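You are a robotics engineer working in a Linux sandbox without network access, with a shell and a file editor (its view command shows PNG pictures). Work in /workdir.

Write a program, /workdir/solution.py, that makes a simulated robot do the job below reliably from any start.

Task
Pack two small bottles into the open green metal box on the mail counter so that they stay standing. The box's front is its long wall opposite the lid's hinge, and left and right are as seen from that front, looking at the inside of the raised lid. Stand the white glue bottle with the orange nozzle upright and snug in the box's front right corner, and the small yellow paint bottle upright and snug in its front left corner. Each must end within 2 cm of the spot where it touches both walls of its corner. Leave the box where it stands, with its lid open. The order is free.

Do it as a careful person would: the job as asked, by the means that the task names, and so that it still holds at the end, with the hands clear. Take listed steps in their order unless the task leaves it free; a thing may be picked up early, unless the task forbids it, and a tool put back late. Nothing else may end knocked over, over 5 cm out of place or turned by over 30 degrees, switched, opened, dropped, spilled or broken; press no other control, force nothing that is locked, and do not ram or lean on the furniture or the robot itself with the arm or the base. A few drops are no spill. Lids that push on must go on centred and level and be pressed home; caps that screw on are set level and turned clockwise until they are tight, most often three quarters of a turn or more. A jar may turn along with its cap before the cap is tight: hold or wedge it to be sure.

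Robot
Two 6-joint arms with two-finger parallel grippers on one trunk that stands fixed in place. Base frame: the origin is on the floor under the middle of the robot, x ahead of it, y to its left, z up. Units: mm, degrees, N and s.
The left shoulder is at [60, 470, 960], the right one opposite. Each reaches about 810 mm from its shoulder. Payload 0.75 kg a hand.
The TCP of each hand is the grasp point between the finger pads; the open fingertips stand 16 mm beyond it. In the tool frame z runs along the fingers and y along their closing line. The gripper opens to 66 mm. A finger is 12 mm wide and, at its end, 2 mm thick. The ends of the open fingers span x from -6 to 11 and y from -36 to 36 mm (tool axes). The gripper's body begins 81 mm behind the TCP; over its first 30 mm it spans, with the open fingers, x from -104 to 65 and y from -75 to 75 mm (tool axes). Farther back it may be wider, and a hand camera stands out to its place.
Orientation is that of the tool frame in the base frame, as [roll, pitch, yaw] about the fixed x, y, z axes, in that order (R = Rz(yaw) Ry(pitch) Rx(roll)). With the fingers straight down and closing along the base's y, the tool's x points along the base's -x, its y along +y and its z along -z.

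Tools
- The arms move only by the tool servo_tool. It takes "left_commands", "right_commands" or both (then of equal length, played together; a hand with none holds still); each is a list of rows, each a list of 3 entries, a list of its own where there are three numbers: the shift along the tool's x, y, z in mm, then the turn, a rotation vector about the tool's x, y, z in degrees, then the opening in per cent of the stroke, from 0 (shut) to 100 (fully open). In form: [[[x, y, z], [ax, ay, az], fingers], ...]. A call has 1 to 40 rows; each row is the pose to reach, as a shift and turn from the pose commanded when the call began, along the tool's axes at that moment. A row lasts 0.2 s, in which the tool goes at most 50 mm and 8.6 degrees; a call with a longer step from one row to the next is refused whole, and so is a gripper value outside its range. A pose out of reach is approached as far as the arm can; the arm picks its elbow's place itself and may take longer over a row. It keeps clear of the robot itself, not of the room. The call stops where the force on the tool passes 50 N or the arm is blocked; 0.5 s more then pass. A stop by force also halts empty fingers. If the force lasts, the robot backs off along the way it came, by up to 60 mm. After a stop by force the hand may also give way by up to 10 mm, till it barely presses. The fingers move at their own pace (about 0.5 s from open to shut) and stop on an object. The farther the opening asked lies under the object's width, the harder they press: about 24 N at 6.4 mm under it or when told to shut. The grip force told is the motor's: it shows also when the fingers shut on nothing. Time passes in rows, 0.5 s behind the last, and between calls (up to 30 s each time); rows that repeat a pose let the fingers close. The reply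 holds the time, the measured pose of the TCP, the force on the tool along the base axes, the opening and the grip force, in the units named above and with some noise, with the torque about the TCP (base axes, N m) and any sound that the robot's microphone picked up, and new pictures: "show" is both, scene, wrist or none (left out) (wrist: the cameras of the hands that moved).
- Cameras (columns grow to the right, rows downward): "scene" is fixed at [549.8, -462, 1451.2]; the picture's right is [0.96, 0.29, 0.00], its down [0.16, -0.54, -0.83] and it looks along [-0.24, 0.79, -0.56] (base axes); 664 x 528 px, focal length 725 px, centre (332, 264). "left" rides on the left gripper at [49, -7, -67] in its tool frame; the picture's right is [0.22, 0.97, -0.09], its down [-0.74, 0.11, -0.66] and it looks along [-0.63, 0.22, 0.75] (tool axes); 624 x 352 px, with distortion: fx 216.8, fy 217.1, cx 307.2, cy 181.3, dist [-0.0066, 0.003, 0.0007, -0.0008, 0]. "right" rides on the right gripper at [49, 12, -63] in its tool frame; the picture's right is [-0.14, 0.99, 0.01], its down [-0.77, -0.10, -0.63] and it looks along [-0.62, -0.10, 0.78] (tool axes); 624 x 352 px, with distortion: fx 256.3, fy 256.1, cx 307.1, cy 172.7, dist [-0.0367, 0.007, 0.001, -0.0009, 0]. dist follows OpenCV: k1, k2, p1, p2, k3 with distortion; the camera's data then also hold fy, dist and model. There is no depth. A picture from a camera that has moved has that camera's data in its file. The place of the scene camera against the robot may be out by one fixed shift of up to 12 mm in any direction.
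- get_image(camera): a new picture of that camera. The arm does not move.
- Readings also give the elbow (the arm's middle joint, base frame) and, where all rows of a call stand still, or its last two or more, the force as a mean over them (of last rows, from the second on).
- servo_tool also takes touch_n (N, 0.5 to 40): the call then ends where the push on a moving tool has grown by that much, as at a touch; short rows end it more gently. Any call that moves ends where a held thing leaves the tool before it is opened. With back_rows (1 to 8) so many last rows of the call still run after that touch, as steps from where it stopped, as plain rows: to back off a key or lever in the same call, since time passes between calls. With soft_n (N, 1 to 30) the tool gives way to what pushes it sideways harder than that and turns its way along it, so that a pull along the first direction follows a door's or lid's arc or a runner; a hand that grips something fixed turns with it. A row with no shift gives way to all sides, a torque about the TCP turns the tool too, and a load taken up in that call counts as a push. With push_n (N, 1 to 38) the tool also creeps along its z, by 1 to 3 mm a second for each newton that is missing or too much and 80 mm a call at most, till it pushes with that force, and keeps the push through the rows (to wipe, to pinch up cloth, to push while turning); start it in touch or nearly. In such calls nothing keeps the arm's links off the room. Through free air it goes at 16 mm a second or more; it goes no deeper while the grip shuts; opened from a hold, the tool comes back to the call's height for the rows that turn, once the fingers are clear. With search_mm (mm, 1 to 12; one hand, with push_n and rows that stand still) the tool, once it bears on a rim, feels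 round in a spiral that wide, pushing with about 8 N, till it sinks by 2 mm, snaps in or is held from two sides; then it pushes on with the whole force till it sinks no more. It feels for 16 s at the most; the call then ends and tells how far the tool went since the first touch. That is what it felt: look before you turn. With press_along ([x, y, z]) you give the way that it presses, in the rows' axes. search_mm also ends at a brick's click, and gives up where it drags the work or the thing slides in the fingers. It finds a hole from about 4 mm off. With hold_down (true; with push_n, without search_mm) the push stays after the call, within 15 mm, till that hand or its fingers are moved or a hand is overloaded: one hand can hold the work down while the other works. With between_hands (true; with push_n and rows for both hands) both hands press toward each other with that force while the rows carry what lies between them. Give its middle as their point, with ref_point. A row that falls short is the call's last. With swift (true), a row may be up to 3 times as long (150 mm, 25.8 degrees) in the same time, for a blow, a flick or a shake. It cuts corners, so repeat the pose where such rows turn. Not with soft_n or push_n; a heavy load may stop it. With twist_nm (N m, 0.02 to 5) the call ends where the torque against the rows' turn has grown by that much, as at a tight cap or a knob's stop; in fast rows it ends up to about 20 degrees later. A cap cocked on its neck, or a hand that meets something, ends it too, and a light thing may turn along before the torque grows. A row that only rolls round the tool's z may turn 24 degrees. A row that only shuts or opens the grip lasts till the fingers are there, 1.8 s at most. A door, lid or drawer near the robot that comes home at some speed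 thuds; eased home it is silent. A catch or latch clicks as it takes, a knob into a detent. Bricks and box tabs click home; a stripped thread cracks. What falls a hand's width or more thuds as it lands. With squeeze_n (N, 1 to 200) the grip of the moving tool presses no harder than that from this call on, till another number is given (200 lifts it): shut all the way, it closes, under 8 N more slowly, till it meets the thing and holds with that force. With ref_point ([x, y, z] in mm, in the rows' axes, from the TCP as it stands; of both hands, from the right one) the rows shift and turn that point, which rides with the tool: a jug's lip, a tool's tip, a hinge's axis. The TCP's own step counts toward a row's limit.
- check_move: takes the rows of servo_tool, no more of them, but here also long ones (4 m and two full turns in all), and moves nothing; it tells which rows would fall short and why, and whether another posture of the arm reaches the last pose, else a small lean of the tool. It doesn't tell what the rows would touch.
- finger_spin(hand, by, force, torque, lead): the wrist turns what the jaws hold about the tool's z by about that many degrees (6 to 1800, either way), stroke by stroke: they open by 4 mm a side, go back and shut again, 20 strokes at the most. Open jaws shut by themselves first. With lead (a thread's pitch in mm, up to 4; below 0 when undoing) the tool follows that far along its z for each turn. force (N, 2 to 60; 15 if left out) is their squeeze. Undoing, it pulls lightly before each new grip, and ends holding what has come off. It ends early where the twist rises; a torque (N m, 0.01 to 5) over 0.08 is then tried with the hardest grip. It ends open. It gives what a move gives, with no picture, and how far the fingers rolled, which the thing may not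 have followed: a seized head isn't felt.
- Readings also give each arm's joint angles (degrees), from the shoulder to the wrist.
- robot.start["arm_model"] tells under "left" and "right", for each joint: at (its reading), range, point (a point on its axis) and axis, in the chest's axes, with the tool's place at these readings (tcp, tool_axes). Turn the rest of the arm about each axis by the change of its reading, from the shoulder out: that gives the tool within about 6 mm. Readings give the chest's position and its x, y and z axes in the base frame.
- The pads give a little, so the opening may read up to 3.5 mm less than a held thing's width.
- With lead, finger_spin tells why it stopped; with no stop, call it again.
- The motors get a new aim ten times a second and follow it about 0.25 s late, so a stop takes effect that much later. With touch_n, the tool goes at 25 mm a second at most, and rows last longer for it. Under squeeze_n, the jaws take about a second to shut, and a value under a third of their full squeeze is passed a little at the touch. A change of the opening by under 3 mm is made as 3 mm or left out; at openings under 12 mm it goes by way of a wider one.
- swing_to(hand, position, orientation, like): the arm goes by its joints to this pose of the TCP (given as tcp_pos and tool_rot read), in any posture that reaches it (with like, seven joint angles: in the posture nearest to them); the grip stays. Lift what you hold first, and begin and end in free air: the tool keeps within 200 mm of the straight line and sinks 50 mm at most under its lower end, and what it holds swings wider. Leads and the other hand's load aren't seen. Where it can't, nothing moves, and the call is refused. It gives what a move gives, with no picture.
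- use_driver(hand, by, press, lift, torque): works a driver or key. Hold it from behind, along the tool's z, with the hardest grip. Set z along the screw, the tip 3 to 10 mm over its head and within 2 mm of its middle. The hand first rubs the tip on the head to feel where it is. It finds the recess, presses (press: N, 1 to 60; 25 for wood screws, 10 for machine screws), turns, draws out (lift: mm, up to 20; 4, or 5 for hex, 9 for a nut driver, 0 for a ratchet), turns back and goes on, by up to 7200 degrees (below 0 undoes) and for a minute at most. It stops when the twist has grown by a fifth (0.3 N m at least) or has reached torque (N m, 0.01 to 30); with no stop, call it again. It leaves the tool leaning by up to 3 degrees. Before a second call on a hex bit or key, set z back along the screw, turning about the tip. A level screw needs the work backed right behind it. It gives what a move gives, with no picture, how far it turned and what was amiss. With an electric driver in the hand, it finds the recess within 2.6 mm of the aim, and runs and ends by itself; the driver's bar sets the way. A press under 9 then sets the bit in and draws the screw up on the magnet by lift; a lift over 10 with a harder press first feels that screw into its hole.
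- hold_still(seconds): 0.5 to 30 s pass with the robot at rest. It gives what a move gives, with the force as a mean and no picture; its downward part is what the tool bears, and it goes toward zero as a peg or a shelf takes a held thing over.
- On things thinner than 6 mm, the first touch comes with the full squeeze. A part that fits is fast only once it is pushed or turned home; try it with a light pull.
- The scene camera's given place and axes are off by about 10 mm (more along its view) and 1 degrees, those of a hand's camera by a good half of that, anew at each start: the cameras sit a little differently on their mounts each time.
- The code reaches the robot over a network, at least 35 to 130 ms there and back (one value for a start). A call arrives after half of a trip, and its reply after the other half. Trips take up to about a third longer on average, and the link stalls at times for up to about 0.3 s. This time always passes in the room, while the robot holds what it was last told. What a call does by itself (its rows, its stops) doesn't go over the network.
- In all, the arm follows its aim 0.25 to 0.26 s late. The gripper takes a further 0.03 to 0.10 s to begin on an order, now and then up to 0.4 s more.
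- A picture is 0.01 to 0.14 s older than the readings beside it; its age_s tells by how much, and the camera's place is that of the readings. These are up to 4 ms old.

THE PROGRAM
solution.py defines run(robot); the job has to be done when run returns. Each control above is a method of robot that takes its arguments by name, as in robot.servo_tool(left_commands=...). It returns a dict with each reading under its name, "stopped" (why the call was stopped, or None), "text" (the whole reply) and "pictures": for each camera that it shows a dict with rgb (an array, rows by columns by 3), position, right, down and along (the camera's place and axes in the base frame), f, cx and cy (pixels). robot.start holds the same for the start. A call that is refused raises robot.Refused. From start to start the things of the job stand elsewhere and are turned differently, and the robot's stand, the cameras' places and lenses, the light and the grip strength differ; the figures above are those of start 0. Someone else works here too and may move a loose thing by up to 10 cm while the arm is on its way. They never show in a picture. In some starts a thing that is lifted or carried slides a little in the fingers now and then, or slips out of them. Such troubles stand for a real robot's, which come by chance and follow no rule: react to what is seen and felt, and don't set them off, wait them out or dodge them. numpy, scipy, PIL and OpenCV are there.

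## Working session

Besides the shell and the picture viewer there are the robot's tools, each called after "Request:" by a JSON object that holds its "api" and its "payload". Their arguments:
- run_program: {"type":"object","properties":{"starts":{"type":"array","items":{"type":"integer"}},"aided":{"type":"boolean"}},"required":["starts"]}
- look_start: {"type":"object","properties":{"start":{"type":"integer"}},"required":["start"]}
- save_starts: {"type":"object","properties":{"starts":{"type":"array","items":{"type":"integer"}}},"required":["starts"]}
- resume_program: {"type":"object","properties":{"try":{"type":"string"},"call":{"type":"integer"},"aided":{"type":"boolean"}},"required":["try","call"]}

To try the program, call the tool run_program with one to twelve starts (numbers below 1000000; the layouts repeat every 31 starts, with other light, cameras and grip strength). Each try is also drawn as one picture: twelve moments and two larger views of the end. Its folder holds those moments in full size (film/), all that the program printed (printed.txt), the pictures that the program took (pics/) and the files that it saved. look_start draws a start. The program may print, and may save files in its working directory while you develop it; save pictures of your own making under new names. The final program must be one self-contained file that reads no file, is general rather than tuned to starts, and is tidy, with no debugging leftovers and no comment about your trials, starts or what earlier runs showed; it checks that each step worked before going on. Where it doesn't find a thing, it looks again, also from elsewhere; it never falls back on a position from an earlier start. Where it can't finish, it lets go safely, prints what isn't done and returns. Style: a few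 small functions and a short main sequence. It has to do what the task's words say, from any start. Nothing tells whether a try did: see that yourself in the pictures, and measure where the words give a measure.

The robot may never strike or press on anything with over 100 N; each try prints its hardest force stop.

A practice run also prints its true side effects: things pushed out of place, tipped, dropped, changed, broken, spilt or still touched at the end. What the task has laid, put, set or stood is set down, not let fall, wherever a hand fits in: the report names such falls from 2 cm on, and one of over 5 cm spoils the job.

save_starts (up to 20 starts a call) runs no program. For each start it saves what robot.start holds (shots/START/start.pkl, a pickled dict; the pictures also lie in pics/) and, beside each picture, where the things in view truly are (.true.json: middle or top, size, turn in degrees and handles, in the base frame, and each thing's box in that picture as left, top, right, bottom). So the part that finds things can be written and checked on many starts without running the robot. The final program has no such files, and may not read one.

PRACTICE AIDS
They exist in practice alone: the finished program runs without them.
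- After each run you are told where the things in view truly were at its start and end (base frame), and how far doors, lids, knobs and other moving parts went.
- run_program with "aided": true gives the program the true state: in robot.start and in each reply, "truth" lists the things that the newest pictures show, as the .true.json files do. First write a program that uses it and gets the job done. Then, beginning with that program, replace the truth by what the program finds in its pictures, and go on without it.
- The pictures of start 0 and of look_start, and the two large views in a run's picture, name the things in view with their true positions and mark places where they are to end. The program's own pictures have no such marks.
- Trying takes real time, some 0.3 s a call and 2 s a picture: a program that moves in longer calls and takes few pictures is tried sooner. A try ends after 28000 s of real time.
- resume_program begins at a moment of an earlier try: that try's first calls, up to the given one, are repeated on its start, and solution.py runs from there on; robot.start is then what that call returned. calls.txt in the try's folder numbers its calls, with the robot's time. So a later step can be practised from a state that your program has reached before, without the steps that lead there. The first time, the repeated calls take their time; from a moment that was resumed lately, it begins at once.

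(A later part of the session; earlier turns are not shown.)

View /workdir/runs/041_start259/film.png

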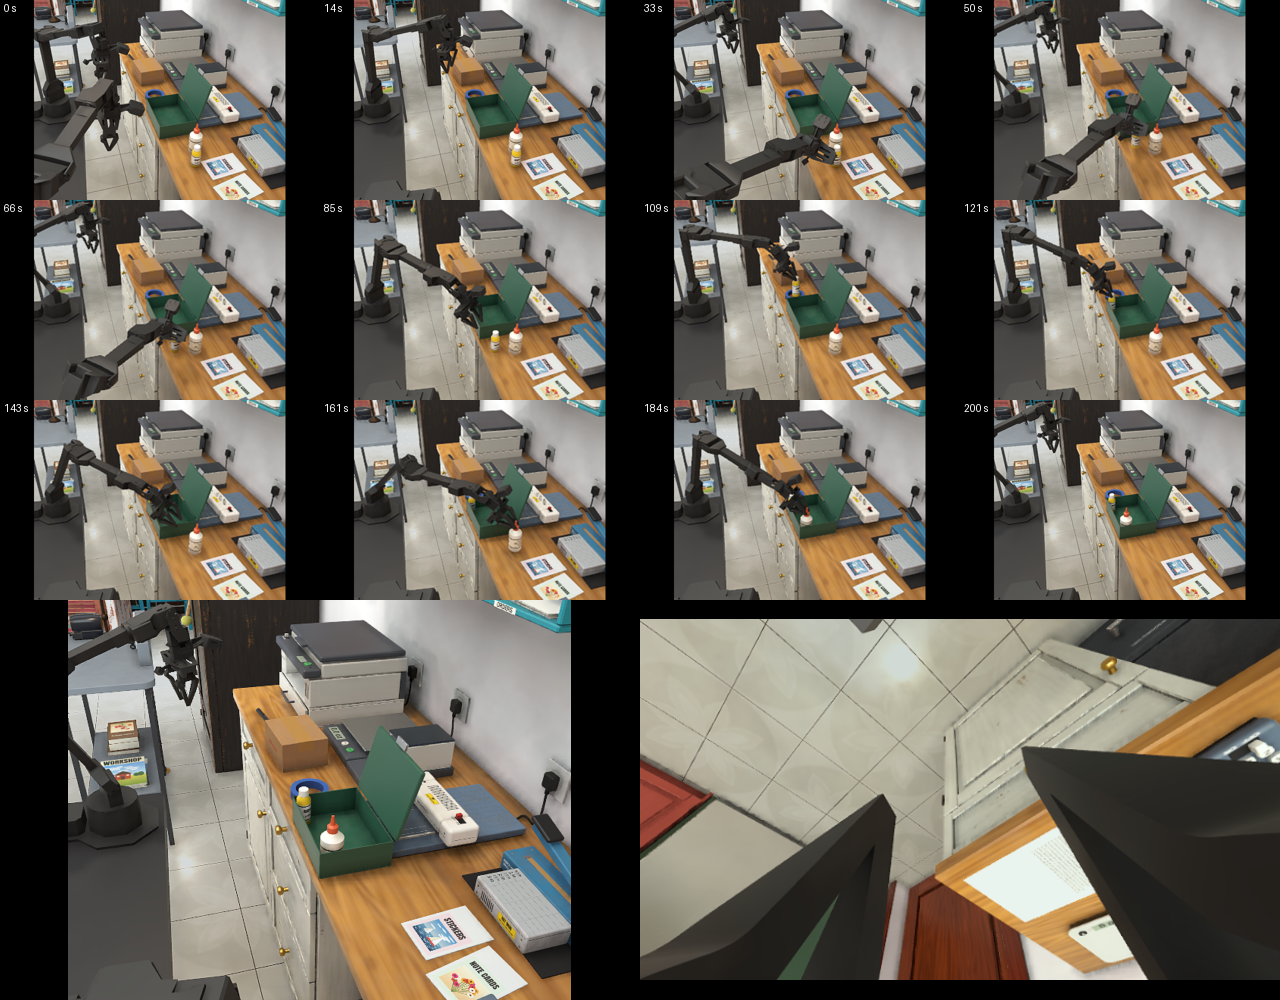

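View /workdir/runs/041_start252/film.png

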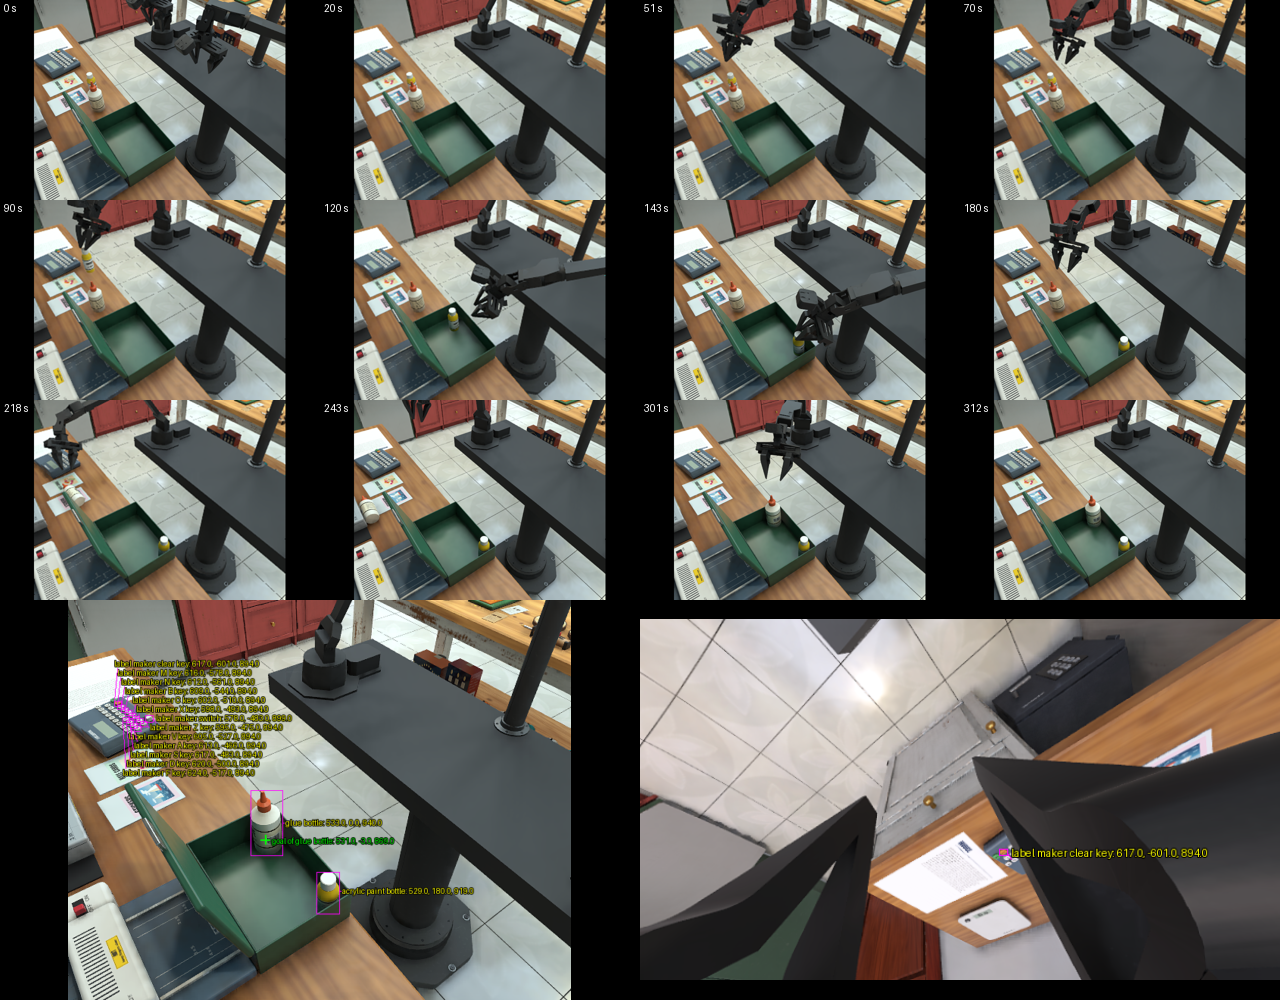

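Request:
{"api": "run_program", "payload": {"starts": [260,261,262,263,264,265,266,267,268,269,270,271]}}

```text
start 260: the program ran to its end; ended at 198 s after 136 calls; force stops 0; side effects: none; picture: runs/042_start260/film.png
truly, at the start (base frame, mm): glue bottle middle [573.0, -139.0, 922.0], turned 44.0 degrees; cash box inside top [534.0, 95.0, 855.0], turned -84.0 degrees; acrylic paint bottle middle [527.0, -193.0, 901.0], turned -151.0 degrees; cash box middle [534.0, 95.0, 887.0], turned -84.0 degrees; cash box lid middle [647.0, 107.0, 1006.0], turned to 105.0 degrees (shut 0.0, open 105.0); tape roll middle [535.0, 366.0, 864.0], turned -36.0 degrees
truly, at the end (base frame, mm): glue bottle middle [492.0, 6.0, 925.0], turned 60.0 degrees; cash box inside top [534.0, 95.0, 855.0], turned -84.0 degrees; acrylic paint bottle middle [466.0, 178.0, 904.0], turned -122.0 degrees; label maker switch middle [579.0, -470.0, 884.0], slid to 0.0 (shut 0.0, open 16.0); label maker C key middle [600.0, -499.0, 880.0], slid to -0.0 (shut 0.0, open 3.0); label maker V key middle [602.0, -516.0, 880.0], slid to -0.0 (shut 0.0, open 3.0); label maker X key middle [598.0, -482.0, 880.0], slid to -0.0 (shut 0.0, open 3.0); label maker B key middle [604.0, -534.0, 880.0], slid to -0.0 (shut 0.0, open 3.0); tape roll middle [535.0, 366.0, 864.0], turned -36.0 degrees; label maker Z key middle [597.0, -464.0, 880.0], slid to -0.0 (shut 0.0, open 3.0); label maker N key middle [605.0, -551.0, 880.0], slid to -0.0 (shut 0.0, open 3.0); label maker M key middle [607.0, -569.0, 880.0], slid to -0.0 (shut 0.0, open 3.0); label maker clear key middle [606.0, -591.0, 880.0], slid to -0.0 (shut 0.0, open 3.0); label maker print key middle [608.0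, -610.0, 880.0], slid to -0.0 (shut 0.0, open 3.0); label maker F key middle [621.0, -508.0, 880.0], slid to -0.0 (shut 0.0, open 3.0); label maker D key middle [619.0, -491.0, 880.0], slid to -0.0 (shut 0.0, open 3.0)
truly, parts that move: cash box lid turns from 0 (shut) to 105 (open) degrees: 105 at the start, 105 to 105 on the way, 105 at the end; label maker switch slides from 0 (shut) to 16 (open) mm: 0 at the start, 0 to 0 on the way, 0 at the end; label maker Z key slides from 0 (shut) to 3 (open) mm: -0 at the start, -0 to -0 on the way, -0 at the end; label maker A key slides from 0 (shut) to 3 (open) mm: -0 at the start, -0 to -0 on the way, -0 at the end; label maker Q key slides from 0 (shut) to 3 (open) mm: -0 at the start, -0 to -0 on the way, -0 at the end; label maker X key slides from 0 (shut) to 3 (open) mm: -0 at the start, -0 to -0 on the way, -0 at the end; label maker S key slides from 0 (shut) to 3 (open) mm: -0 at the start, -0 to -0 on the way, -0 at the end; label maker W key slides from 0 (shut) to 3 (open) mm: -0 at the start, -0 to -0 on the way, -0 at the end

start 261: the program ran to its end; ended at 211 s after 141 calls; force stops 0; side effects: none; picture: runs/042_start261/film.png
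truly, at the start (base frame, mm): glue bottle middle [572.0, -27.0, 933.0], turned -125.0 degrees; cash box inside top [569.0, 178.0, 866.0], turned -93.0 degrees; acrylic paint bottle middle [546.0, -147.0, 912.0], turned 63.0 degrees; cash box middle [569.0, 178.0, 898.0], turned -93.0 degrees; cash box lid middle [682.0, 171.0, 1017.0], turned to 105.0 degrees (shut 0.0, open 105.0); label maker switch middle [526.0, -359.0, 895.0], slid to 0.0 (shut 0.0, open 16.0); label maker Z key middle [544.0, -358.0, 891.0], slid to -0.0 (shut 0.0, open 3.0); label maker X key middle [542.0, -375.0, 891.0], slid to -0.0 (shut 0.0, open 3.0); tape roll middle [617.0, 406.0, 875.0], turned -79.0 degrees; label maker A key middle [565.0, -355.0, 891.0], slid to -0.0 (shut 0.0, open 3.0); label maker C key middle [540.0, -393.0, 891.0], slid to -0.0 (shut 0.0, open 3.0); label maker S key middle [563.0, -372.0, 891.0], slid to -0.0 (shut 0.0, open 3.0); label maker Q key middle [585.0, -351.0, 891.0], slid to -0.0 (shut 0.0, open 3.0)
truly, at the end (base frame, mm): glue bottle middle [514.0, 90.0, 936.0], turned -122.0 degrees; cash box inside top [569.0, 178.0, 866.0], turned -93.0 degrees; acrylic paint bottle middle [520.0, 278.0, 915.0], turned 109.0 degrees; label maker print key middle [522.0, -502.0, 891.0], slid to -0.0 (shut 0.0, open 3.0); label maker clear key middle [524.0, -483.0, 891.0], slid to -0.0 (shut 0.0, open 3.0); label maker M key middle [530.0, -462.0, 891.0], slid to -0.0 (shut 0.0, open 3.0); label maker N key middle [533.0, -445.0, 891.0], slid to -0.0 (shut 0.0, open 3.0); label maker L key middle [546.0, -493.0, 891.0], slid to -0.0 (shut 0.0, open 3.0); label maker K key middle [549.0, -476.0, 891.0], slid to -0.0 (shut 0.0, open 3.0); label maker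 B key middle [535.0, -427.0, 891.0], slid to -0.0 (shut 0.0, open 3.0); label maker J key middle [551.0, -459.0, 891.0], slid to -0.0 (shut 0.0, open 3.0); label maker V key middle [537.0, -410.0, 891.0], slid to -0.0 (shut 0.0, open 3.0); label maker P key middle [565.0, -507.0, 891.0], slid to -0.0 (shut 0.0, open 3.0); label maker H key middle [553.0, -441.0, 891.0], slid to -0.0 (shut 0.0, open 3.0); label maker O key middle [567.0, -490.0, 891.0], slid to -0.0 (shut 0.0, open 3.0); label maker C key middle [540.0, -393.0, 891.0], slid to -0.0 (shut 0.0, open 3.0)
truly, parts that move: cash box lid turns from 0 (shut) to 105 (open) degrees: 105 at the start, 105 to 105 on the way, 105 at the end; label maker switch slides from 0 (shut) to 16 (open) mm: 0 at the start, 0 to 0 on the way, 0 at the end; label maker Z key slides from 0 (shut) to 3 (open) mm: -0 at the start, -0 to -0 on the way, -0 at the end; label maker X key slides from 0 (shut) to 3 (open) mm: -0 at the start, -0 to -0 on the way, -0 at the end; label maker A key slides from 0 (shut) to 3 (open) mm: -0 at the start, -0 to -0 on the way, -0 at the end; label maker C key slides from 0 (shut) to 3 (open) mm: -0 at the start, -0 to -0 on the way, -0 at the end; label maker S key slides from 0 (shut) to 3 (open) mm: -0 at the start, -0 to -0 on the way, -0 at the end; label maker Q key slides from 0 (shut) to 3 (open) mm: -0 at the start, -0 to -0 on the way, -0 at the end

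start 262: the program ran to its end; ended at 235 s after 156 calls; force stops 0; side effects: none; picture: runs/042_start262/film.png
truly, at the start (base frame, mm): glue bottle middle [538.0, 18.0, 930.0], turned 25.0 degrees; cash box inside top [515.0, 250.0, 863.0], turned -84.0 degrees; acrylic paint bottle middle [547.0, -79.0, 909.0], turned -66.0 degrees; cash box middle [515.0, 250.0, 895.0], turned -84.0 degrees; cash box lid middle [628.0, 262.0, 1014.0], turned to 105.0 degrees (shut 0.0, open 105.0); label maker switch middle [560.0, -315.0, 893.0], slid to 0.0 (shut 0.0, open 16.0); sticker pack middle [656.0, -69.0, 862.0], turned -87.0 degrees; label maker Z key middle [577.0, -309.0, 888.0], slid to -0.0 (shut 0.0, open 3.0); label maker A key middle [597.0, -301.0, 888.0], slid to -0.0 (shut 0.0, open 3.0); label maker X key middle [579.0, -327.0, 888.0], slid to -0.0 (shut 0.0, open 3.0); label maker Q key middle [616.0, -293.0, 888.0], slid to -0.0 (shut 0.0, open 3.0); label maker S key middle [598.0, -319.0, 888.0], slid to -0.0 (shut 0.0, open 3.0); tape roll middle [541.0, 508.0, 872.0], turned -64.0 degrees; label maker C key middle [581.0, -344.0, 888.0], slid to -0.0 (shut 0.0, open 3.0)
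truly, at the end (base frame, mm): glue bottle middle [474.0, 156.0, 933.0], turned 27.0 degrees; cash box inside top [515.0, 250.0, 863.0], turned -84.0 degrees; acrylic paint bottle middle [451.0, 337.0, 912.0], turned -30.0 degrees; tape roll middle [541.0, 508.0, 872.0], turned -64.0 degrees; label maker print key middle [589.0, -455.0, 888.0], slid to -0.0 (shut 0.0, open 3.0); label maker clear key middle [587.0, -436.0, 888.0], slid to -0.0 (shut 0.0, open 3.0); label maker M key middle [588.0, -414.0, 888.0], slid to -0.0 (shut 0.0, open 3.0); label maker N key middle [586.0, -397.0, 888.0], slid to -0.0 (shut 0.0, open 3.0); label maker B key middle [584.0, -379.0, 888.0], slid to -0.0 (shut 0.0, open 3.0); label maker L key middle [611.0, -441.0, 888.0], slid to -0.0 (shut 0.0, open 3.0); label maker K key middle [609.0, -423.0, 888.0], slid to -0.0 (shut 0.0, open 3.0); label maker V key middle [583.0, -362.0, 888.0], slid to -0.0 (shut 0.0, open 3.0); label maker J key middle [607.0, -406.0, 888.0], slid to -0.0 (shut 0.0, open 3.0); label maker switch middle [560.0, -315.0, 893.0], slid to 0.0 (shut 0.0, open 16.0); label maker C key middle [581.0, -344.0, 888.0], slid to -0.0 (shut 0.0, open 3.0); label maker H key middle [606.0, -389.0, 888.0], slid to -0.0 (shut 0.0, open 3.0)
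truly, parts that move: cash box lid turns from 0 (shut) to 105 (open) degrees: 105 at the start, 105 to 105 on the way, 105 at the end; label maker switch slides from 0 (shut) to 16 (open) mm: 0 at the start, 0 to 0 on the way, 0 at the end; label maker Z key slides from 0 (shut) to 3 (open) mm: -0 at the start, -0 to -0 on the way, -0 at the end; label maker A key slides from 0 (shut) to 3 (open) mm: -0 at the start, -0 to -0 on the way, -0 at the end; label maker X key slides from 0 (shut) to 3 (open) mm: -0 at the start, -0 to -0 on the way, -0 at the end; label maker Q key slides from 0 (shut) to 3 (open) mm: -0 at the start, -0 to -0 on the way, -0 at the end; label maker S key slides from 0 (shut) to 3 (open) mm: -0 at the start, -0 to -0 on the way, -0 at the end; label maker C key slides from 0 (shut) to 3 (open) mm: -0 at the start, -0 to -0 on the way, -0 at the end
Setback with the paint bottle: the paint bottle has left the fingers

start 263: the program ran to its end; ended at 514 s after 333 calls; force stops 0; side effects: glue bottle was dropped, not set down; glue bottle was let fall 8 cm into its place; picture: runs/042_start263/film.png
truly, at the start (base frame, mm): glue bottle middle [592.0, -116.0, 922.0], turned -156.0 degrees; cash box inside top [557.0, 122.0, 855.0], turned -87.0 degrees; acrylic paint bottle middle [519.0, -205.0, 901.0], turned 46.0 degrees; cash box middle [557.0, 122.0, 887.0], turned -87.0 degrees; sticker pack middle [671.0, -209.0, 854.0], turned -64.0 degrees; cash box lid middle [671.0, 128.0, 1006.0], turned to 105.0 degrees (shut 0.0, open 105.0); label maker V key middle [582.0, -458.0, 879.0], slid to -0.0 (shut 0.0, open 3.0); label maker B key middle [579.0, -475.0, 879.0], slid to -0.0 (shut 0.0, open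 3.0); note card pack middle [685.0, -334.0, 854.0], turned -87.0 degrees
truly, at the end (base frame, mm): 
truly, parts that move: cash box lid turns from 0 (shut) to 105 (open) degrees: 105 at the start, 105 to 105 on the way, 105 at the end; label maker V key slides from 0 (shut) to 3 (open) mm: -0 at the start, -0 to -0 on the way, -0 at the end; label maker B key slides from 0 (shut) to 3 (open) mm: -0 at the start, -0 to -0 on the way, -0 at the end; label maker switch slides from 0 (shut) to 16 (open) mm: 0 at the start, 0 to 0 on the way, 0 at the end; label maker Z key slides from 0 (shut) to 3 (open) mm: -0 at the start, -0 to -0 on the way, -0 at the end; label maker X key slides from 0 (shut) to 3 (open) mm: -0 at the start, -0 to -0 on the way, -0 at the end; label maker A key slides from 0 (shut) to 3 (open) mm: -0 at the start, -0 to -0 on the way, -0 at the end; label maker S key slides from 0 (shut) to 3 (open) mm: -0 at the start, -0 to -0 on the way, -0 at the end
Setback with the paint bottle: the paint bottle has left the fingers
Setback with the glue bottle: the glue bottle has left the fingers
Setback with the glue bottle: the glue bottle has left the fingers
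Setback with the glue bottle: the glue bottle has left the fingers
Setback with the glue bottle: the glue bottle has left the fingers

start 264: the program ran to its end; ended at 359 s after 242 calls; force stops 0; side effects: none; picture: runs/042_start264/film.png
truly, at the start (base frame, mm): glue bottle middle [593.0, -90.0, 920.0], turned -84.0 degrees; cash box inside top [603.0, 139.0, 853.0], turned -95.0 degrees; acrylic paint bottle middle [571.0, -166.0, 899.0], turned -49.0 degrees; label maker print key middle [531.0, -550.0, 877.0], slid to -0.0 (shut 0.0, open 3.0); label maker clear key middle [535.0, -532.0, 877.0], slid to -0.0 (shut 0.0, open 3.0); invoice middle [588.0, -733.0, 851.0], its own corners [[469.0, -863.0, 851.0], [684.0, -881.0, 851.0], [708.0, -603.0, 850.0], [492.0, -585.0, 851.0]], 100% lying open; label maker L key middle [556.0, -543.0, 877.0], slid to -0.0 (shut 0.0, open 3.0); label maker P key middle [573.0, -559.0, 877.0], slid to -0.0 (shut 0.0, open 3.0); cash box middle [603.0, 139.0, 885.0], turned -95.0 degrees; label maker M key middle [543.0, -511.0, 877.0], slid to -0.0 (shut 0.0, open 3.0); label maker K key middle [560.0, -526.0, 877.0], slid to -0.0 (shut 0.0, open 3.0); label maker O key middle [577.0, -541.0, 877.0], slid to -0.0 (shut 0.0, open 3.0); label maker N key middle [546.0, -494.0, 877.0], slid to -0.0 (shut 0.0, open 3.0); label maker J key middle [563.0, -509.0, 877.0], slid to -0.0 (shut 0.0, open 3.0); label maker I key middle [581.0, -524.0, 877.0], slid to -0.0 (shut 0.0, open 3.0); label maker B key middle [550.0, -476.0, 877.0], slid to -0.0 (shut 0.0, open 3.0)
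truly, at the end (base frame, mm): glue bottle middle [546.0, 58.0, 923.0], turned -70.0 degrees; cash box inside top [603.0, 139.0, 853.0], turned -95.0 degrees; acrylic paint bottle middle [558.0, 239.0, 902.0], turned -12.0 degrees; label maker print key middle [531.0, -550.0, 877.0], slid to -0.0 (shut 0.0, open 3.0); label maker clear key middle [535.0, -532.0, 877.0], slid to -0.0 (shut 0.0, open 3.0); label maker M key middle [543.0, -511.0, 877.0], slid to -0.0 (shut 0.0, open 3.0); label maker N key middle [546.0, -494.0, 877.0], slid to -0.0 (shut 0.0, open 3.0); label maker L key middle [556.0, -543.0, 877.0], slid to -0.0 (shut 0.0, open 3.0); label maker B key middle [550.0, -476.0, 877.0], slid to -0.0 (shut 0.0, open 3.0); label maker K key middle [560.0, -526.0, 877.0], slid to -0.0 (shut 0.0, open 3.0); label maker V key middle [553.0, -459.0, 877.0], slid to -0.0 (shut 0.0, open 3.0); label maker J key middle [563.0, -509.0, 877.0], slid to -0.0 (shut 0.0, open 3.0); label maker H key middle [567.0, -492.0, 877.0], slid to -0.0 (shut 0.0, open 3.0); label maker switch middle [546.0, -408.0, 882.0], slid to 0.0 (shut 0.0, open 16.0); label maker C key middle [557.0, -442.0, 877.0], slid to -0.0 (shut 0.0, open 3.0); label maker P key middle [573.0, -559.0, 877.0], slid to -0.0 (shut 0.0, open 3.0)
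truly, parts that move: label maker print key slides from 0 (shut) to 3 (open) mm: -0 at the start, -0 to -0 on the way, -0 at the end; label maker clear key slides from 0 (shut) to 3 (open) mm: -0 at the start, -0 to -0 on the way, -0 at the end; label maker L key slides from 0 (shut) to 3 (open) mm: -0 at the start, -0 to -0 on the way, -0 at the end; label maker P key slides from 0 (shut) to 3 (open) mm: -0 at the start, -0 to -0 on the way, -0 at the end; label maker M key slides from 0 (shut) to 3 (open) mm: -0 at the start, -0 to -0 on the way, -0 at the end; label maker K key slides from 0 (shut) to 3 (open) mm: -0 at the start, -0 to -0 on the way, -0 at the end; label maker O key slides from 0 (shut) to 3 (open) mm: -0 at the start, -0 to -0 on the way, -0 at the end; label maker N key slides from 0 (shut) to 3 (open) mm: -0 at the start, -0 to -0 on the way, -0 at the end
Setback with the paint bottle: the paint bottle has left the fingers
Setback with the paint bottle: the fingers do not sit well on the paint bottle
Setback with the paint bottle: the paint bottle has left the fingers
Setback with the glue bottle: the glue bottle has left the fingers

start 265: the program ran to its end; ended at 148 s after 101 calls; force stops 0; side effects: none; picture: runs/042_start265/film.png
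truly, at the start (base frame, mm): glue bottle middle [609.0, 32.0, 934.0], turned -107.0 degrees; cash box inside top [576.0, 285.0, 867.0], turned -85.0 degrees; acrylic paint bottle middle [564.0, -25.0, 913.0], turned -94.0 degrees; cash box middle [576.0, 285.0, 899.0], turned -85.0 degrees; cash box lid middle [689.0, 295.0, 1018.0], turned to 105.0 degrees (shut 0.0, open 105.0)
truly, at the end (base frame, mm): glue bottle middle [537.0, 189.0, 937.0], turned -100.0 degrees; cash box inside top [576.0, 285.0, 867.0], turned -85.0 degrees; acrylic paint bottle middle [512.0, 371.0, 916.0], turned -58.0 degrees; outgoing parcel middle [547.0, 735.0, 954.0], turned 7.0 degrees; tape roll middle [580.0, 558.0, 876.0], turned -134.0 degrees
truly, parts that move: cash box lid turns from 0 (shut) to 105 (open) degrees: 105 at the start, 105 to 105 on the way, 105 at the end; label maker A key slides from 0 (shut) to 3 (open) mm: -0 at the start, -0 to -0 on the way, -0 at the end; label maker Z key slides from 0 (shut) to 3 (open) mm: -0 at the start, -0 to -0 on the way, -0 at the end; label maker Q key slides from 0 (shut) to 3 (open) mm: -0 at the start, -0 to -0 on the way, -0 at the end; label maker S key slides from 0 (shut) to 3 (open) mm: -0 at the start, -0 to -0 on the way, -0 at the end; label maker W key slides from 0 (shut) to 3 (open) mm: -0 at the start, -0 to -0 on the way, -0 at the end; label maker E key slides from 0 (shut) to 3 (open) mm: -0 at the start, -0 to -0 on the way, -0 at the end; laminator switch slides from 0 (shut) to 16 (open) mm: 0 at the start, 0 to 0 on the way, 0 at the end

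start 266: the program ran to its end; ended at 149 s after 100 calls; force stops 0; side effects: none; picture: runs/042_start266/film.png
truly, at the start (base frame, mm): glue bottle middle [588.0, 24.0, 927.0], turned 49.0 degrees; cash box inside top [549.0, 231.0, 860.0], turned -87.0 degrees; acrylic paint bottle middle [544.0, -58.0, 906.0], turned -144.0 degrees; cash box middle [549.0, 231.0, 892.0], turned -87.0 degrees; cash box lid middle [662.0, 236.0, 1011.0], turned to 105.0 degrees (shut 0.0, open 105.0); tape roll middle [563.0, 503.0, 869.0], turned -87.0 degrees; label maker switch middle [568.0, -305.0, 889.0], slid to 0.0 (shut 0.0, open 16.0); label maker Z key middle [586.0, -303.0, 885.0], slid to -0.0 (shut 0.0, open 3.0); outgoing parcel middle [537.0, 680.0, 927.0], turned -83.0 degrees; sticker pack middle [663.0, -100.0, 859.0], turned -103.0 degrees; label maker X key middle [585.0, -320.0, 885.0], slid to -0.0 (shut 0.0, open 3.0); label maker A key middle [607.0, -298.0, 885.0], slid to -0.0 (shut 0.0, open 3.0); label maker C key middle [583.0, -338.0, 885.0], slid to -0.0 (shut 0.0, open 3.0); label maker S key middle [605.0, -316.0, 885.0], slid to -0.0 (shut 0.0, open 3.0); label maker Q key middle [627.0, -294.0, 885.0], slid to -0.0 (shut 0.0, open 3.0)
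truly, at the end (base frame, mm): glue bottle middle [501.0, 138.0, 930.0], turned 48.0 degrees; cash box inside top [549.0, 231.0, 860.0], turned -87.0 degrees; acrylic paint bottle middle [488.0, 321.0, 909.0], turned 133.0 degrees; outgoing parcel middle [537.0, 680.0, 927.0], turned -83.0 degrees; tape roll middle [563.0, 503.0, 869.0], turned -87.0 degrees; label maker B key middle [581.0, -372.0, 885.0], slid to -0.0 (shut 0.0, open 3.0); label maker V key middle [582.0, -355.0, 885.0], slid to -0.0 (shut 0.0, open 3.0)
truly, parts that move: cash box lid turns from 0 (shut) to 105 (open) degrees: 105 at the start, 105 to 105 on the way, 105 at the end; label maker switch slides from 0 (shut) to 16 (open) mm: 0 at the start, 0 to 0 on the way, 0 at the end; label maker Z key slides from 0 (shut) to 3 (open) mm: -0 at the start, -0 to -0 on the way, -0 at the end; label maker X key slides from 0 (shut) to 3 (open) mm: -0 at the start, -0 to -0 on the way, -0 at the end; label maker A key slides from 0 (shut) to 3 (open) mm: -0 at the start, -0 to -0 on the way, -0 at the end; label maker C key slides from 0 (shut) to 3 (open) mm: -0 at the start, -0 to -0 on the way, -0 at the end; label maker S key slides from 0 (shut) to 3 (open) mm: -0 at the start, -0 to -0 on the way, -0 at the end; label maker Q key slides from 0 (shut) to 3 (open) mm: -0 at the start, -0 to -0 on the way, -0 at the end

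start 267: the program ran to its end; ended at 239 s after 168 calls; force stops 0; side effects: none; picture: runs/042_start267/film.png
truly, at the start (base frame, mm): glue bottle middle [565.0, -7.0, 935.0], turned 158.0 degrees; cash box inside top [533.0, 186.0, 868.0], turned -88.0 degrees; acrylic paint bottle middle [548.0, -106.0, 914.0], turned -64.0 degrees; cash box middle [533.0, 186.0, 900.0], turned -88.0 degrees; cash box lid middle [647.0, 190.0, 1019.0], turned to 105.0 degrees (shut 0.0, open 105.0); tape roll middle [570.0, 427.0, 877.0], turned -111.0 degrees; label maker switch middle [555.0, -354.0, 898.0], slid to 0.0 (shut 0.0, open 16.0); sticker pack middle [645.0, -152.0, 867.0], turned -97.0 degrees; label maker Z key middle [574.0, -354.0, 893.0], slid to -0.0 (shut 0.0, open 3.0); label maker X key middle [570.0, -371.0, 893.0], slid to -0.0 (shut 0.0, open 3.0)
truly, at the end (base frame, mm): glue bottle middle [488.0, 94.0, 938.0], turned 152.0 degrees; cash box inside top [533.0, 186.0, 868.0], turned -88.0 degrees; acrylic paint bottle middle [474.0, 281.0, 917.0], turned -40.0 degrees; label maker print key middle [541.0, -496.0, 893.0], slid to -0.0 (shut 0.0, open 3.0); label maker clear key middle [545.0, -478.0, 893.0], slid to -0.0 (shut 0.0, open 3.0); label maker M key middle [553.0, -457.0, 893.0], slid to -0.0 (shut 0.0, open 3.0); label maker L key middle [566.0, -489.0, 893.0], slid to -0.0 (shut 0.0, open 3.0); label maker N key middle [556.0, -439.0, 893.0], slid to -0.0 (shut 0.0, open 3.0); label maker K key middle [570.0, -472.0, 893.0], slid to -0.0 (shut 0.0, open 3.0); label maker B key middle [560.0, -422.0, 893.0], slid to -0.0 (shut 0.0, open 3.0); label maker J key middle [573.0, -455.0, 893.0], slid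 to -0.0 (shut 0.0, open 3.0); label maker P key middle [584.0, -504.0, 893.0], slid to -0.0 (shut 0.0, open 3.0); label maker O key middle [587.0, -487.0, 893.0], slid to -0.0 (shut 0.0, open 3.0); label maker V key middle [563.0, -405.0, 893.0], slid to -0.0 (shut 0.0, open 3.0); label maker H key middle [577.0, -438.0, 893.0], slid to -0.0 (shut 0.0, open 3.0); tape roll middle [570.0, 427.0, 877.0], turned -111.0 degrees
truly, parts that move: cash box lid turns from 0 (shut) to 105 (open) degrees: 105 at the start, 105 to 105 on the way, 105 at the end; label maker switch slides from 0 (shut) to 16 (open) mm: 0 at the start, 0 to 0 on the way, 0 at the end; label maker Z key slides from 0 (shut) to 3 (open) mm: -0 at the start, -0 to -0 on the way, -0 at the end; label maker X key slides from 0 (shut) to 3 (open) mm: -0 at the start, -0 to -0 on the way, -0 at the end; label maker print key slides from 0 (shut) to 3 (open) mm: -0 at the start, -0 to -0 on the way, -0 at the end; label maker clear key slides from 0 (shut) to 3 (open) mm: -0 at the start, -0 to -0 on the way, -0 at the end; label maker M key slides from 0 (shut) to 3 (open) mm: -0 at the start, -0 to -0 on the way, -0 at the end; label maker L key slides from 0 (shut) to 3 (open) mm: -0 at the start, -0 to -0 on the way, -0 at the end
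Setback with the paint bottle: the paint bottle has left the fingers

start 268: the program ran to its end; ended at 159 s after 103 calls; force stops 0; side effects: none; picture: runs/042_start268/film.png
truly, at the start (base frame, mm): glue bottle middle [563.0, -54.0, 931.0], turned 160.0 degrees; cash box inside top [556.0, 179.0, 864.0], turned -91.0 degrees; acrylic paint bottle middle [513.0, -135.0, 910.0], turned 7.0 degrees; invoice middle [597.0, -692.0, 862.0], its own corners [[486.0, -829.0, 862.0], [702.0, -834.0, 862.0], [708.0, -555.0, 862.0], [492.0, -551.0, 862.0]], 100% lying open; label maker print key middle [544.0, -496.0, 889.0], slid to -0.0 (shut 0.0, open 3.0); label maker clear key middle [547.0, -478.0, 889.0], slid to -0.0 (shut 0.0, open 3.0); label maker L key middle [569.0, -489.0, 889.0], slid to -0.0 (shut 0.0, open 3.0); cash box middle [556.0, 179.0, 896.0], turned -91.0 degrees; label maker P key middle [586.0, -504.0, 889.0], slid to -0.0 (shut 0.0, open 3.0); label maker M key middle [555.0, -457.0, 889.0], slid to -0.0 (shut 0.0, open 3.0); label maker K key middle [572.0, -472.0, 889.0], slid to -0.0 (shut 0.0, open 3.0); label maker O key middle [590.0, -487.0, 889.0], slid to -0.0 (shut 0.0, open 3.0); label maker N key middle [558.0, -439.0, 889.0], slid to -0.0 (shut 0.0, open 3.0); label maker J key middle [575.0, -454.0, 889.0], slid to -0.0 (shut 0.0, open 3.0); label maker I key middle [593.0, -469.0, 889.0], slid to -0.0 (shut 0.0, open 3.0); label maker H key middle [579.0, -437.0, 889.0], slid to -0.0 (shut 0.0, open 3.0)
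truly, at the end (base frame, mm): glue bottle middle [501.0, 97.0, 934.0], turned 173.0 degrees; cash box inside top [556.0, 179.0, 864.0], turned -91.0 degrees; acrylic paint bottle middle [500.0, 273.0, 913.0], turned -71.0 degrees; label maker print key middle [544.0, -496.0, 889.0], slid to -0.0 (shut 0.0, open 3.0); label maker clear key middle [547.0, -478.0, 889.0], slid to -0.0 (shut 0.0, open 3.0); label maker M key middle [555.0, -457.0, 889.0], slid to -0.0 (shut 0.0, open 3.0); label maker L key middle [569.0, -489.0, 889.0], slid to -0.0 (shut 0.0, open 3.0); label maker N key middle [558.0, -439.0, 889.0], slid to -0.0 (shut 0.0, open 3.0); label maker K key middle [572.0, -472.0, 889.0], slid to -0.0 (shut 0.0, open 3.0); label maker B key middle [561.0, -422.0, 889.0], slid to -0.0 (shut 0.0, open 3.0); label maker J key middle [575.0, -454.0, 889.0], slid to -0.0 (shut 0.0, open 3.0); label maker P key middle [586.0, -504.0, 889.0], slid to -0.0 (shut 0.0, open 3.0); label maker O key middle [590.0, -487.0, 889.0], slid to -0.0 (shut 0.0, open 3.0); label maker V key middle [564.0, -405.0, 889.0], slid to -0.0 (shut 0.0, open 3.0); label maker H key middle [579.0, -437.0, 889.0], slid to -0.0 (shut 0.0, open 3.0); label maker I key middle [593.0, -469.0, 889.0], slid to -0.0 (shut 0.0, open 3.0)
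truly, parts that move: label maker print key slides from 0 (shut) to 3 (open) mm: -0 at the start, -0 to -0 on the way, -0 at the end; label maker clear key slides from 0 (shut) to 3 (open) mm: -0 at the start, -0 to -0 on the way, -0 at the end; label maker L key slides from 0 (shut) to 3 (open) mm: -0 at the start, -0 to -0 on the way, -0 at the end; label maker P key slides from 0 (shut) to 3 (open) mm: -0 at the start, -0 to -0 on the way, -0 at the end; label maker M key slides from 0 (shut) to 3 (open) mm: -0 at the start, -0 to -0 on the way, -0 at the end; label maker K key slides from 0 (shut) to 3 (open) mm: -0 at the start, -0 to -0 on the way, -0 at the end; label maker O key slides from 0 (shut) to 3 (open) mm: -0 at the start, -0 to -0 on the way, -0 at the end; label maker N key slides from 0 (shut) to 3 (open) mm: -0 at the start, -0 to -0 on the way, -0 at the end

start 269: the program ran to its end; ended at 204 s after 141 calls; force stops 0; side effects: none; picture: runs/042_start269/film.png
truly, at the start (base frame, mm): glue bottle middle [612.0, -83.0, 921.0], turned -39.0 degrees; cash box inside top [621.0, 128.0, 854.0], turned -97.0 degrees; acrylic paint bottle middle [548.0, -177.0, 900.0], turned -179.0 degrees; cash box middle [621.0, 128.0, 886.0], turned -97.0 degrees; cash box lid middle [733.0, 115.0, 1005.0], turned to 105.0 degrees (shut 0.0, open 105.0); label maker switch middle [581.0, -437.0, 883.0], slid to 0.0 (shut 0.0, open 16.0); label maker Z key middle [598.0, -432.0, 878.0], slid to -0.0 (shut 0.0, open 3.0); sticker pack middle [692.0, -223.0, 853.0], turned -98.0 degrees; label maker A key middle [618.0, -424.0, 878.0], slid to -0.0 (shut 0.0, open 3.0)
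truly, at the end (base frame, mm): glue bottle middle [559.0, 49.0, 924.0], turned -23.0 degrees; cash box inside top [621.0, 128.0, 854.0], turned -97.0 degrees; acrylic paint bottle middle [573.0, 230.0, 903.0], turned -147.0 degrees; label maker switch middle [581.0, -437.0, 883.0], slid to 0.0 (shut 0.0, open 16.0); label maker N key middle [605.0, -519.0, 878.0], slid to -0.0 (shut 0.0, open 3.0); label maker B key middle [604.0, -502.0, 878.0], slid to -0.0 (shut 0.0, open 3.0); label maker clear key middle [605.0, -559.0, 878.0], slid to -0.0 (shut 0.0, open 3.0); label maker M key middle [607.0, -537.0, 878.0], slid to -0.0 (shut 0.0, open 3.0); label maker V key middle [602.0, -484.0, 878.0], slid to -0.0 (shut 0.0, open 3.0); label maker C key middle [601.0, -467.0, 878.0], slid to -0.0 (shut 0.0, open 3.0); label maker print key middle [607.0, -578.0, 878.0], slid to -0.0 (shut 0.0, open 3.0); label maker X key middle [600.0, -449.0, 878.0], slid to -0.0 (shut 0.0, open 3.0); label maker Z key middle [598.0, -432.0, 878.0], slid to -0.0 (shut 0.0, open 3.0); label maker H key middle [625.0, -512.0, 878.0], slid to -0.0 (shut 0.0, open 3.0); label maker G key middle [623.0, -494.0, 878.0], slid to -0.0 (shut 0.0, open 3.0); label maker J key middle [626.0, -529.0, 878.0], slid to -0.0 (shut 0.0, open 3.0)
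truly, parts that move: cash box lid turns from 0 (shut) to 105 (open) degrees: 105 at the start, 105 to 105 on the way, 105 at the end; label maker switch slides from 0 (shut) to 16 (open) mm: 0 at the start, 0 to 0 on the way, 0 at the end; label maker Z key slides from 0 (shut) to 3 (open) mm: -0 at the start, -0 to -0 on the way, -0 at the end; label maker A key slides from 0 (shut) to 3 (open) mm: -0 at the start, -0 to -0 on the way, -0 at the end; label maker clear key slides from 0 (shut) to 3 (open) mm: -0 at the start, -0 to -0 on the way, -0 at the end; label maker N key slides from 0 (shut) to 3 (open) mm: -0 at the start, -0 to -0 on the way, -0 at the end; label maker B key slides from 0 (shut) to 3 (open) mm: -0 at the start, -0 to -0 on the way, -0 at the end; label maker M key slides from 0 (shut) to 3 (open) mm: -0 at the start, -0 to -0 on the way, -0 at the end

start 270: the program ran to its end; ended at 247 s after 174 calls; force stops 1, the hardest at 50 N; side effects: none; picture: runs/042_start270/film.png
truly, at the start (base frame, mm): glue bottle middle [613.0, 8.0, 930.0], turned 175.0 degrees; cash box inside top [581.0, 243.0, 863.0], turned -90.0 degrees; acrylic paint bottle middle [567.0, -59.0, 909.0], turned -106.0 degrees; cash box middle [581.0, 243.0, 895.0], turned -90.0 degrees; cash box lid middle [695.0, 242.0, 1014.0], turned to 105.0 degrees (shut 0.0, open 105.0); label maker switch middle [567.0, -289.0, 892.0], slid to 0.0 (shut 0.0, open 16.0); label maker Z key middle [586.0, -287.0, 887.0], slid to -0.0 (shut 0.0, open 3.0); tape roll middle [610.0, 500.0, 872.0], turned -82.0 degrees; label maker X key middle [584.0, -304.0, 887.0], slid to -0.0 (shut 0.0, open 3.0); label maker A key middle [606.0, -283.0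, 887.0], slid to -0.0 (shut 0.0, open 3.0); label maker C key middle [582.0, -322.0, 887.0], slid to -0.0 (shut 0.0, open 3.0); label maker S key middle [604.0, -300.0, 887.0], slid to -0.0 (shut 0.0, open 3.0)
truly, at the end (base frame, mm): 
truly, parts that move: cash box lid turns from 0 (shut) to 105 (open) degrees: 105 at the start, 105 to 105 on the way, 105 at the end; label maker switch slides from 0 (shut) to 16 (open) mm: 0 at the start, 0 to 0 on the way, 0 at the end; label maker Z key slides from 0 (shut) to 3 (open) mm: -0 at the start, -0 to -0 on the way, -0 at the end; label maker X key slides from 0 (shut) to 3 (open) mm: -0 at the start, -0 to -0 on the way, -0 at the end; label maker A key slides from 0 (shut) to 3 (open) mm: -0 at the start, -0 to -0 on the way, -0 at the end; label maker C key slides from 0 (shut) to 3 (open) mm: -0 at the start, -0 to -0 on the way, -0 at the end; label maker S key slides from 0 (shut) to 3 (open) mm: -0 at the start, -0 to -0 on the way, -0 at the end; laminator switch slides from 0 (shut) to 16 (open) mm: 0 at the start, 0 to 0 on the way, 0 at the end

start 271: the program ran to its end; ended at 261 s after 176 calls; force stops 0; side effects: none; picture: runs/042_start271/film.png
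truly, at the start (base frame, mm): glue bottle middle [633.0, 4.0, 925.0], turned -158.0 degrees; cash box inside top [584.0, 225.0, 857.0], turned -87.0 degrees; acrylic paint bottle middle [576.0, -101.0, 904.0], turned -117.0 degrees; cash box middle [584.0, 225.0, 890.0], turned -87.0 degrees; cash box lid middle [697.0, 232.0, 1008.0], turned to 105.0 degrees (shut 0.0, open 105.0); label maker switch middle [622.0, -308.0, 887.0], slid to 0.0 (shut 0.0, open 16.0)
truly, at the end (base frame, mm): glue bottle middle [542.0, 134.0, 928.0], turned -145.0 degrees; acrylic paint bottle middle [521.0, 315.0, 907.0], turned -87.0 degrees; tape roll middle [545.0, 498.0, 867.0], turned -61.0 degrees; outgoing parcel middle [565.0, 675.0, 925.0], turned -83.0 degrees
truly, parts that move: cash box lid turns from 0 (shut) to 105 (open) degrees: 105 at the start, 105 to 105 on the way, 105 at the end; label maker switch slides from 0 (shut) to 16 (open) mm: 0 at the start, 0 to 0 on the way, 0 at the end; sealer arm turns from 0 (shut) to 16 (open) degrees: -0 at the start, -0 to -0 on the way, -0 at the end; label maker Z key slides from 0 (shut) to 3 (open) mm: -0 at the start, -0 to -0 on the way, -0 at the end; label maker A key slides from 0 (shut) to 3 (open) mm: -0 at the start, -0 to -0 on the way, -0 at the end; label maker Q key slides from 0 (shut) to 3 (open) mm: -0 at the start, -0 to -0 on the way, -0 at the end; label maker S key slides from 0 (shut) to 3 (open) mm: -0 at the start, -0 to -0 on the way, -0 at the end; label maker W key slides from 0 (shut) to 3 (open) mm: -0 at the start, -0 to -0 on the way, -0 at the end
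```

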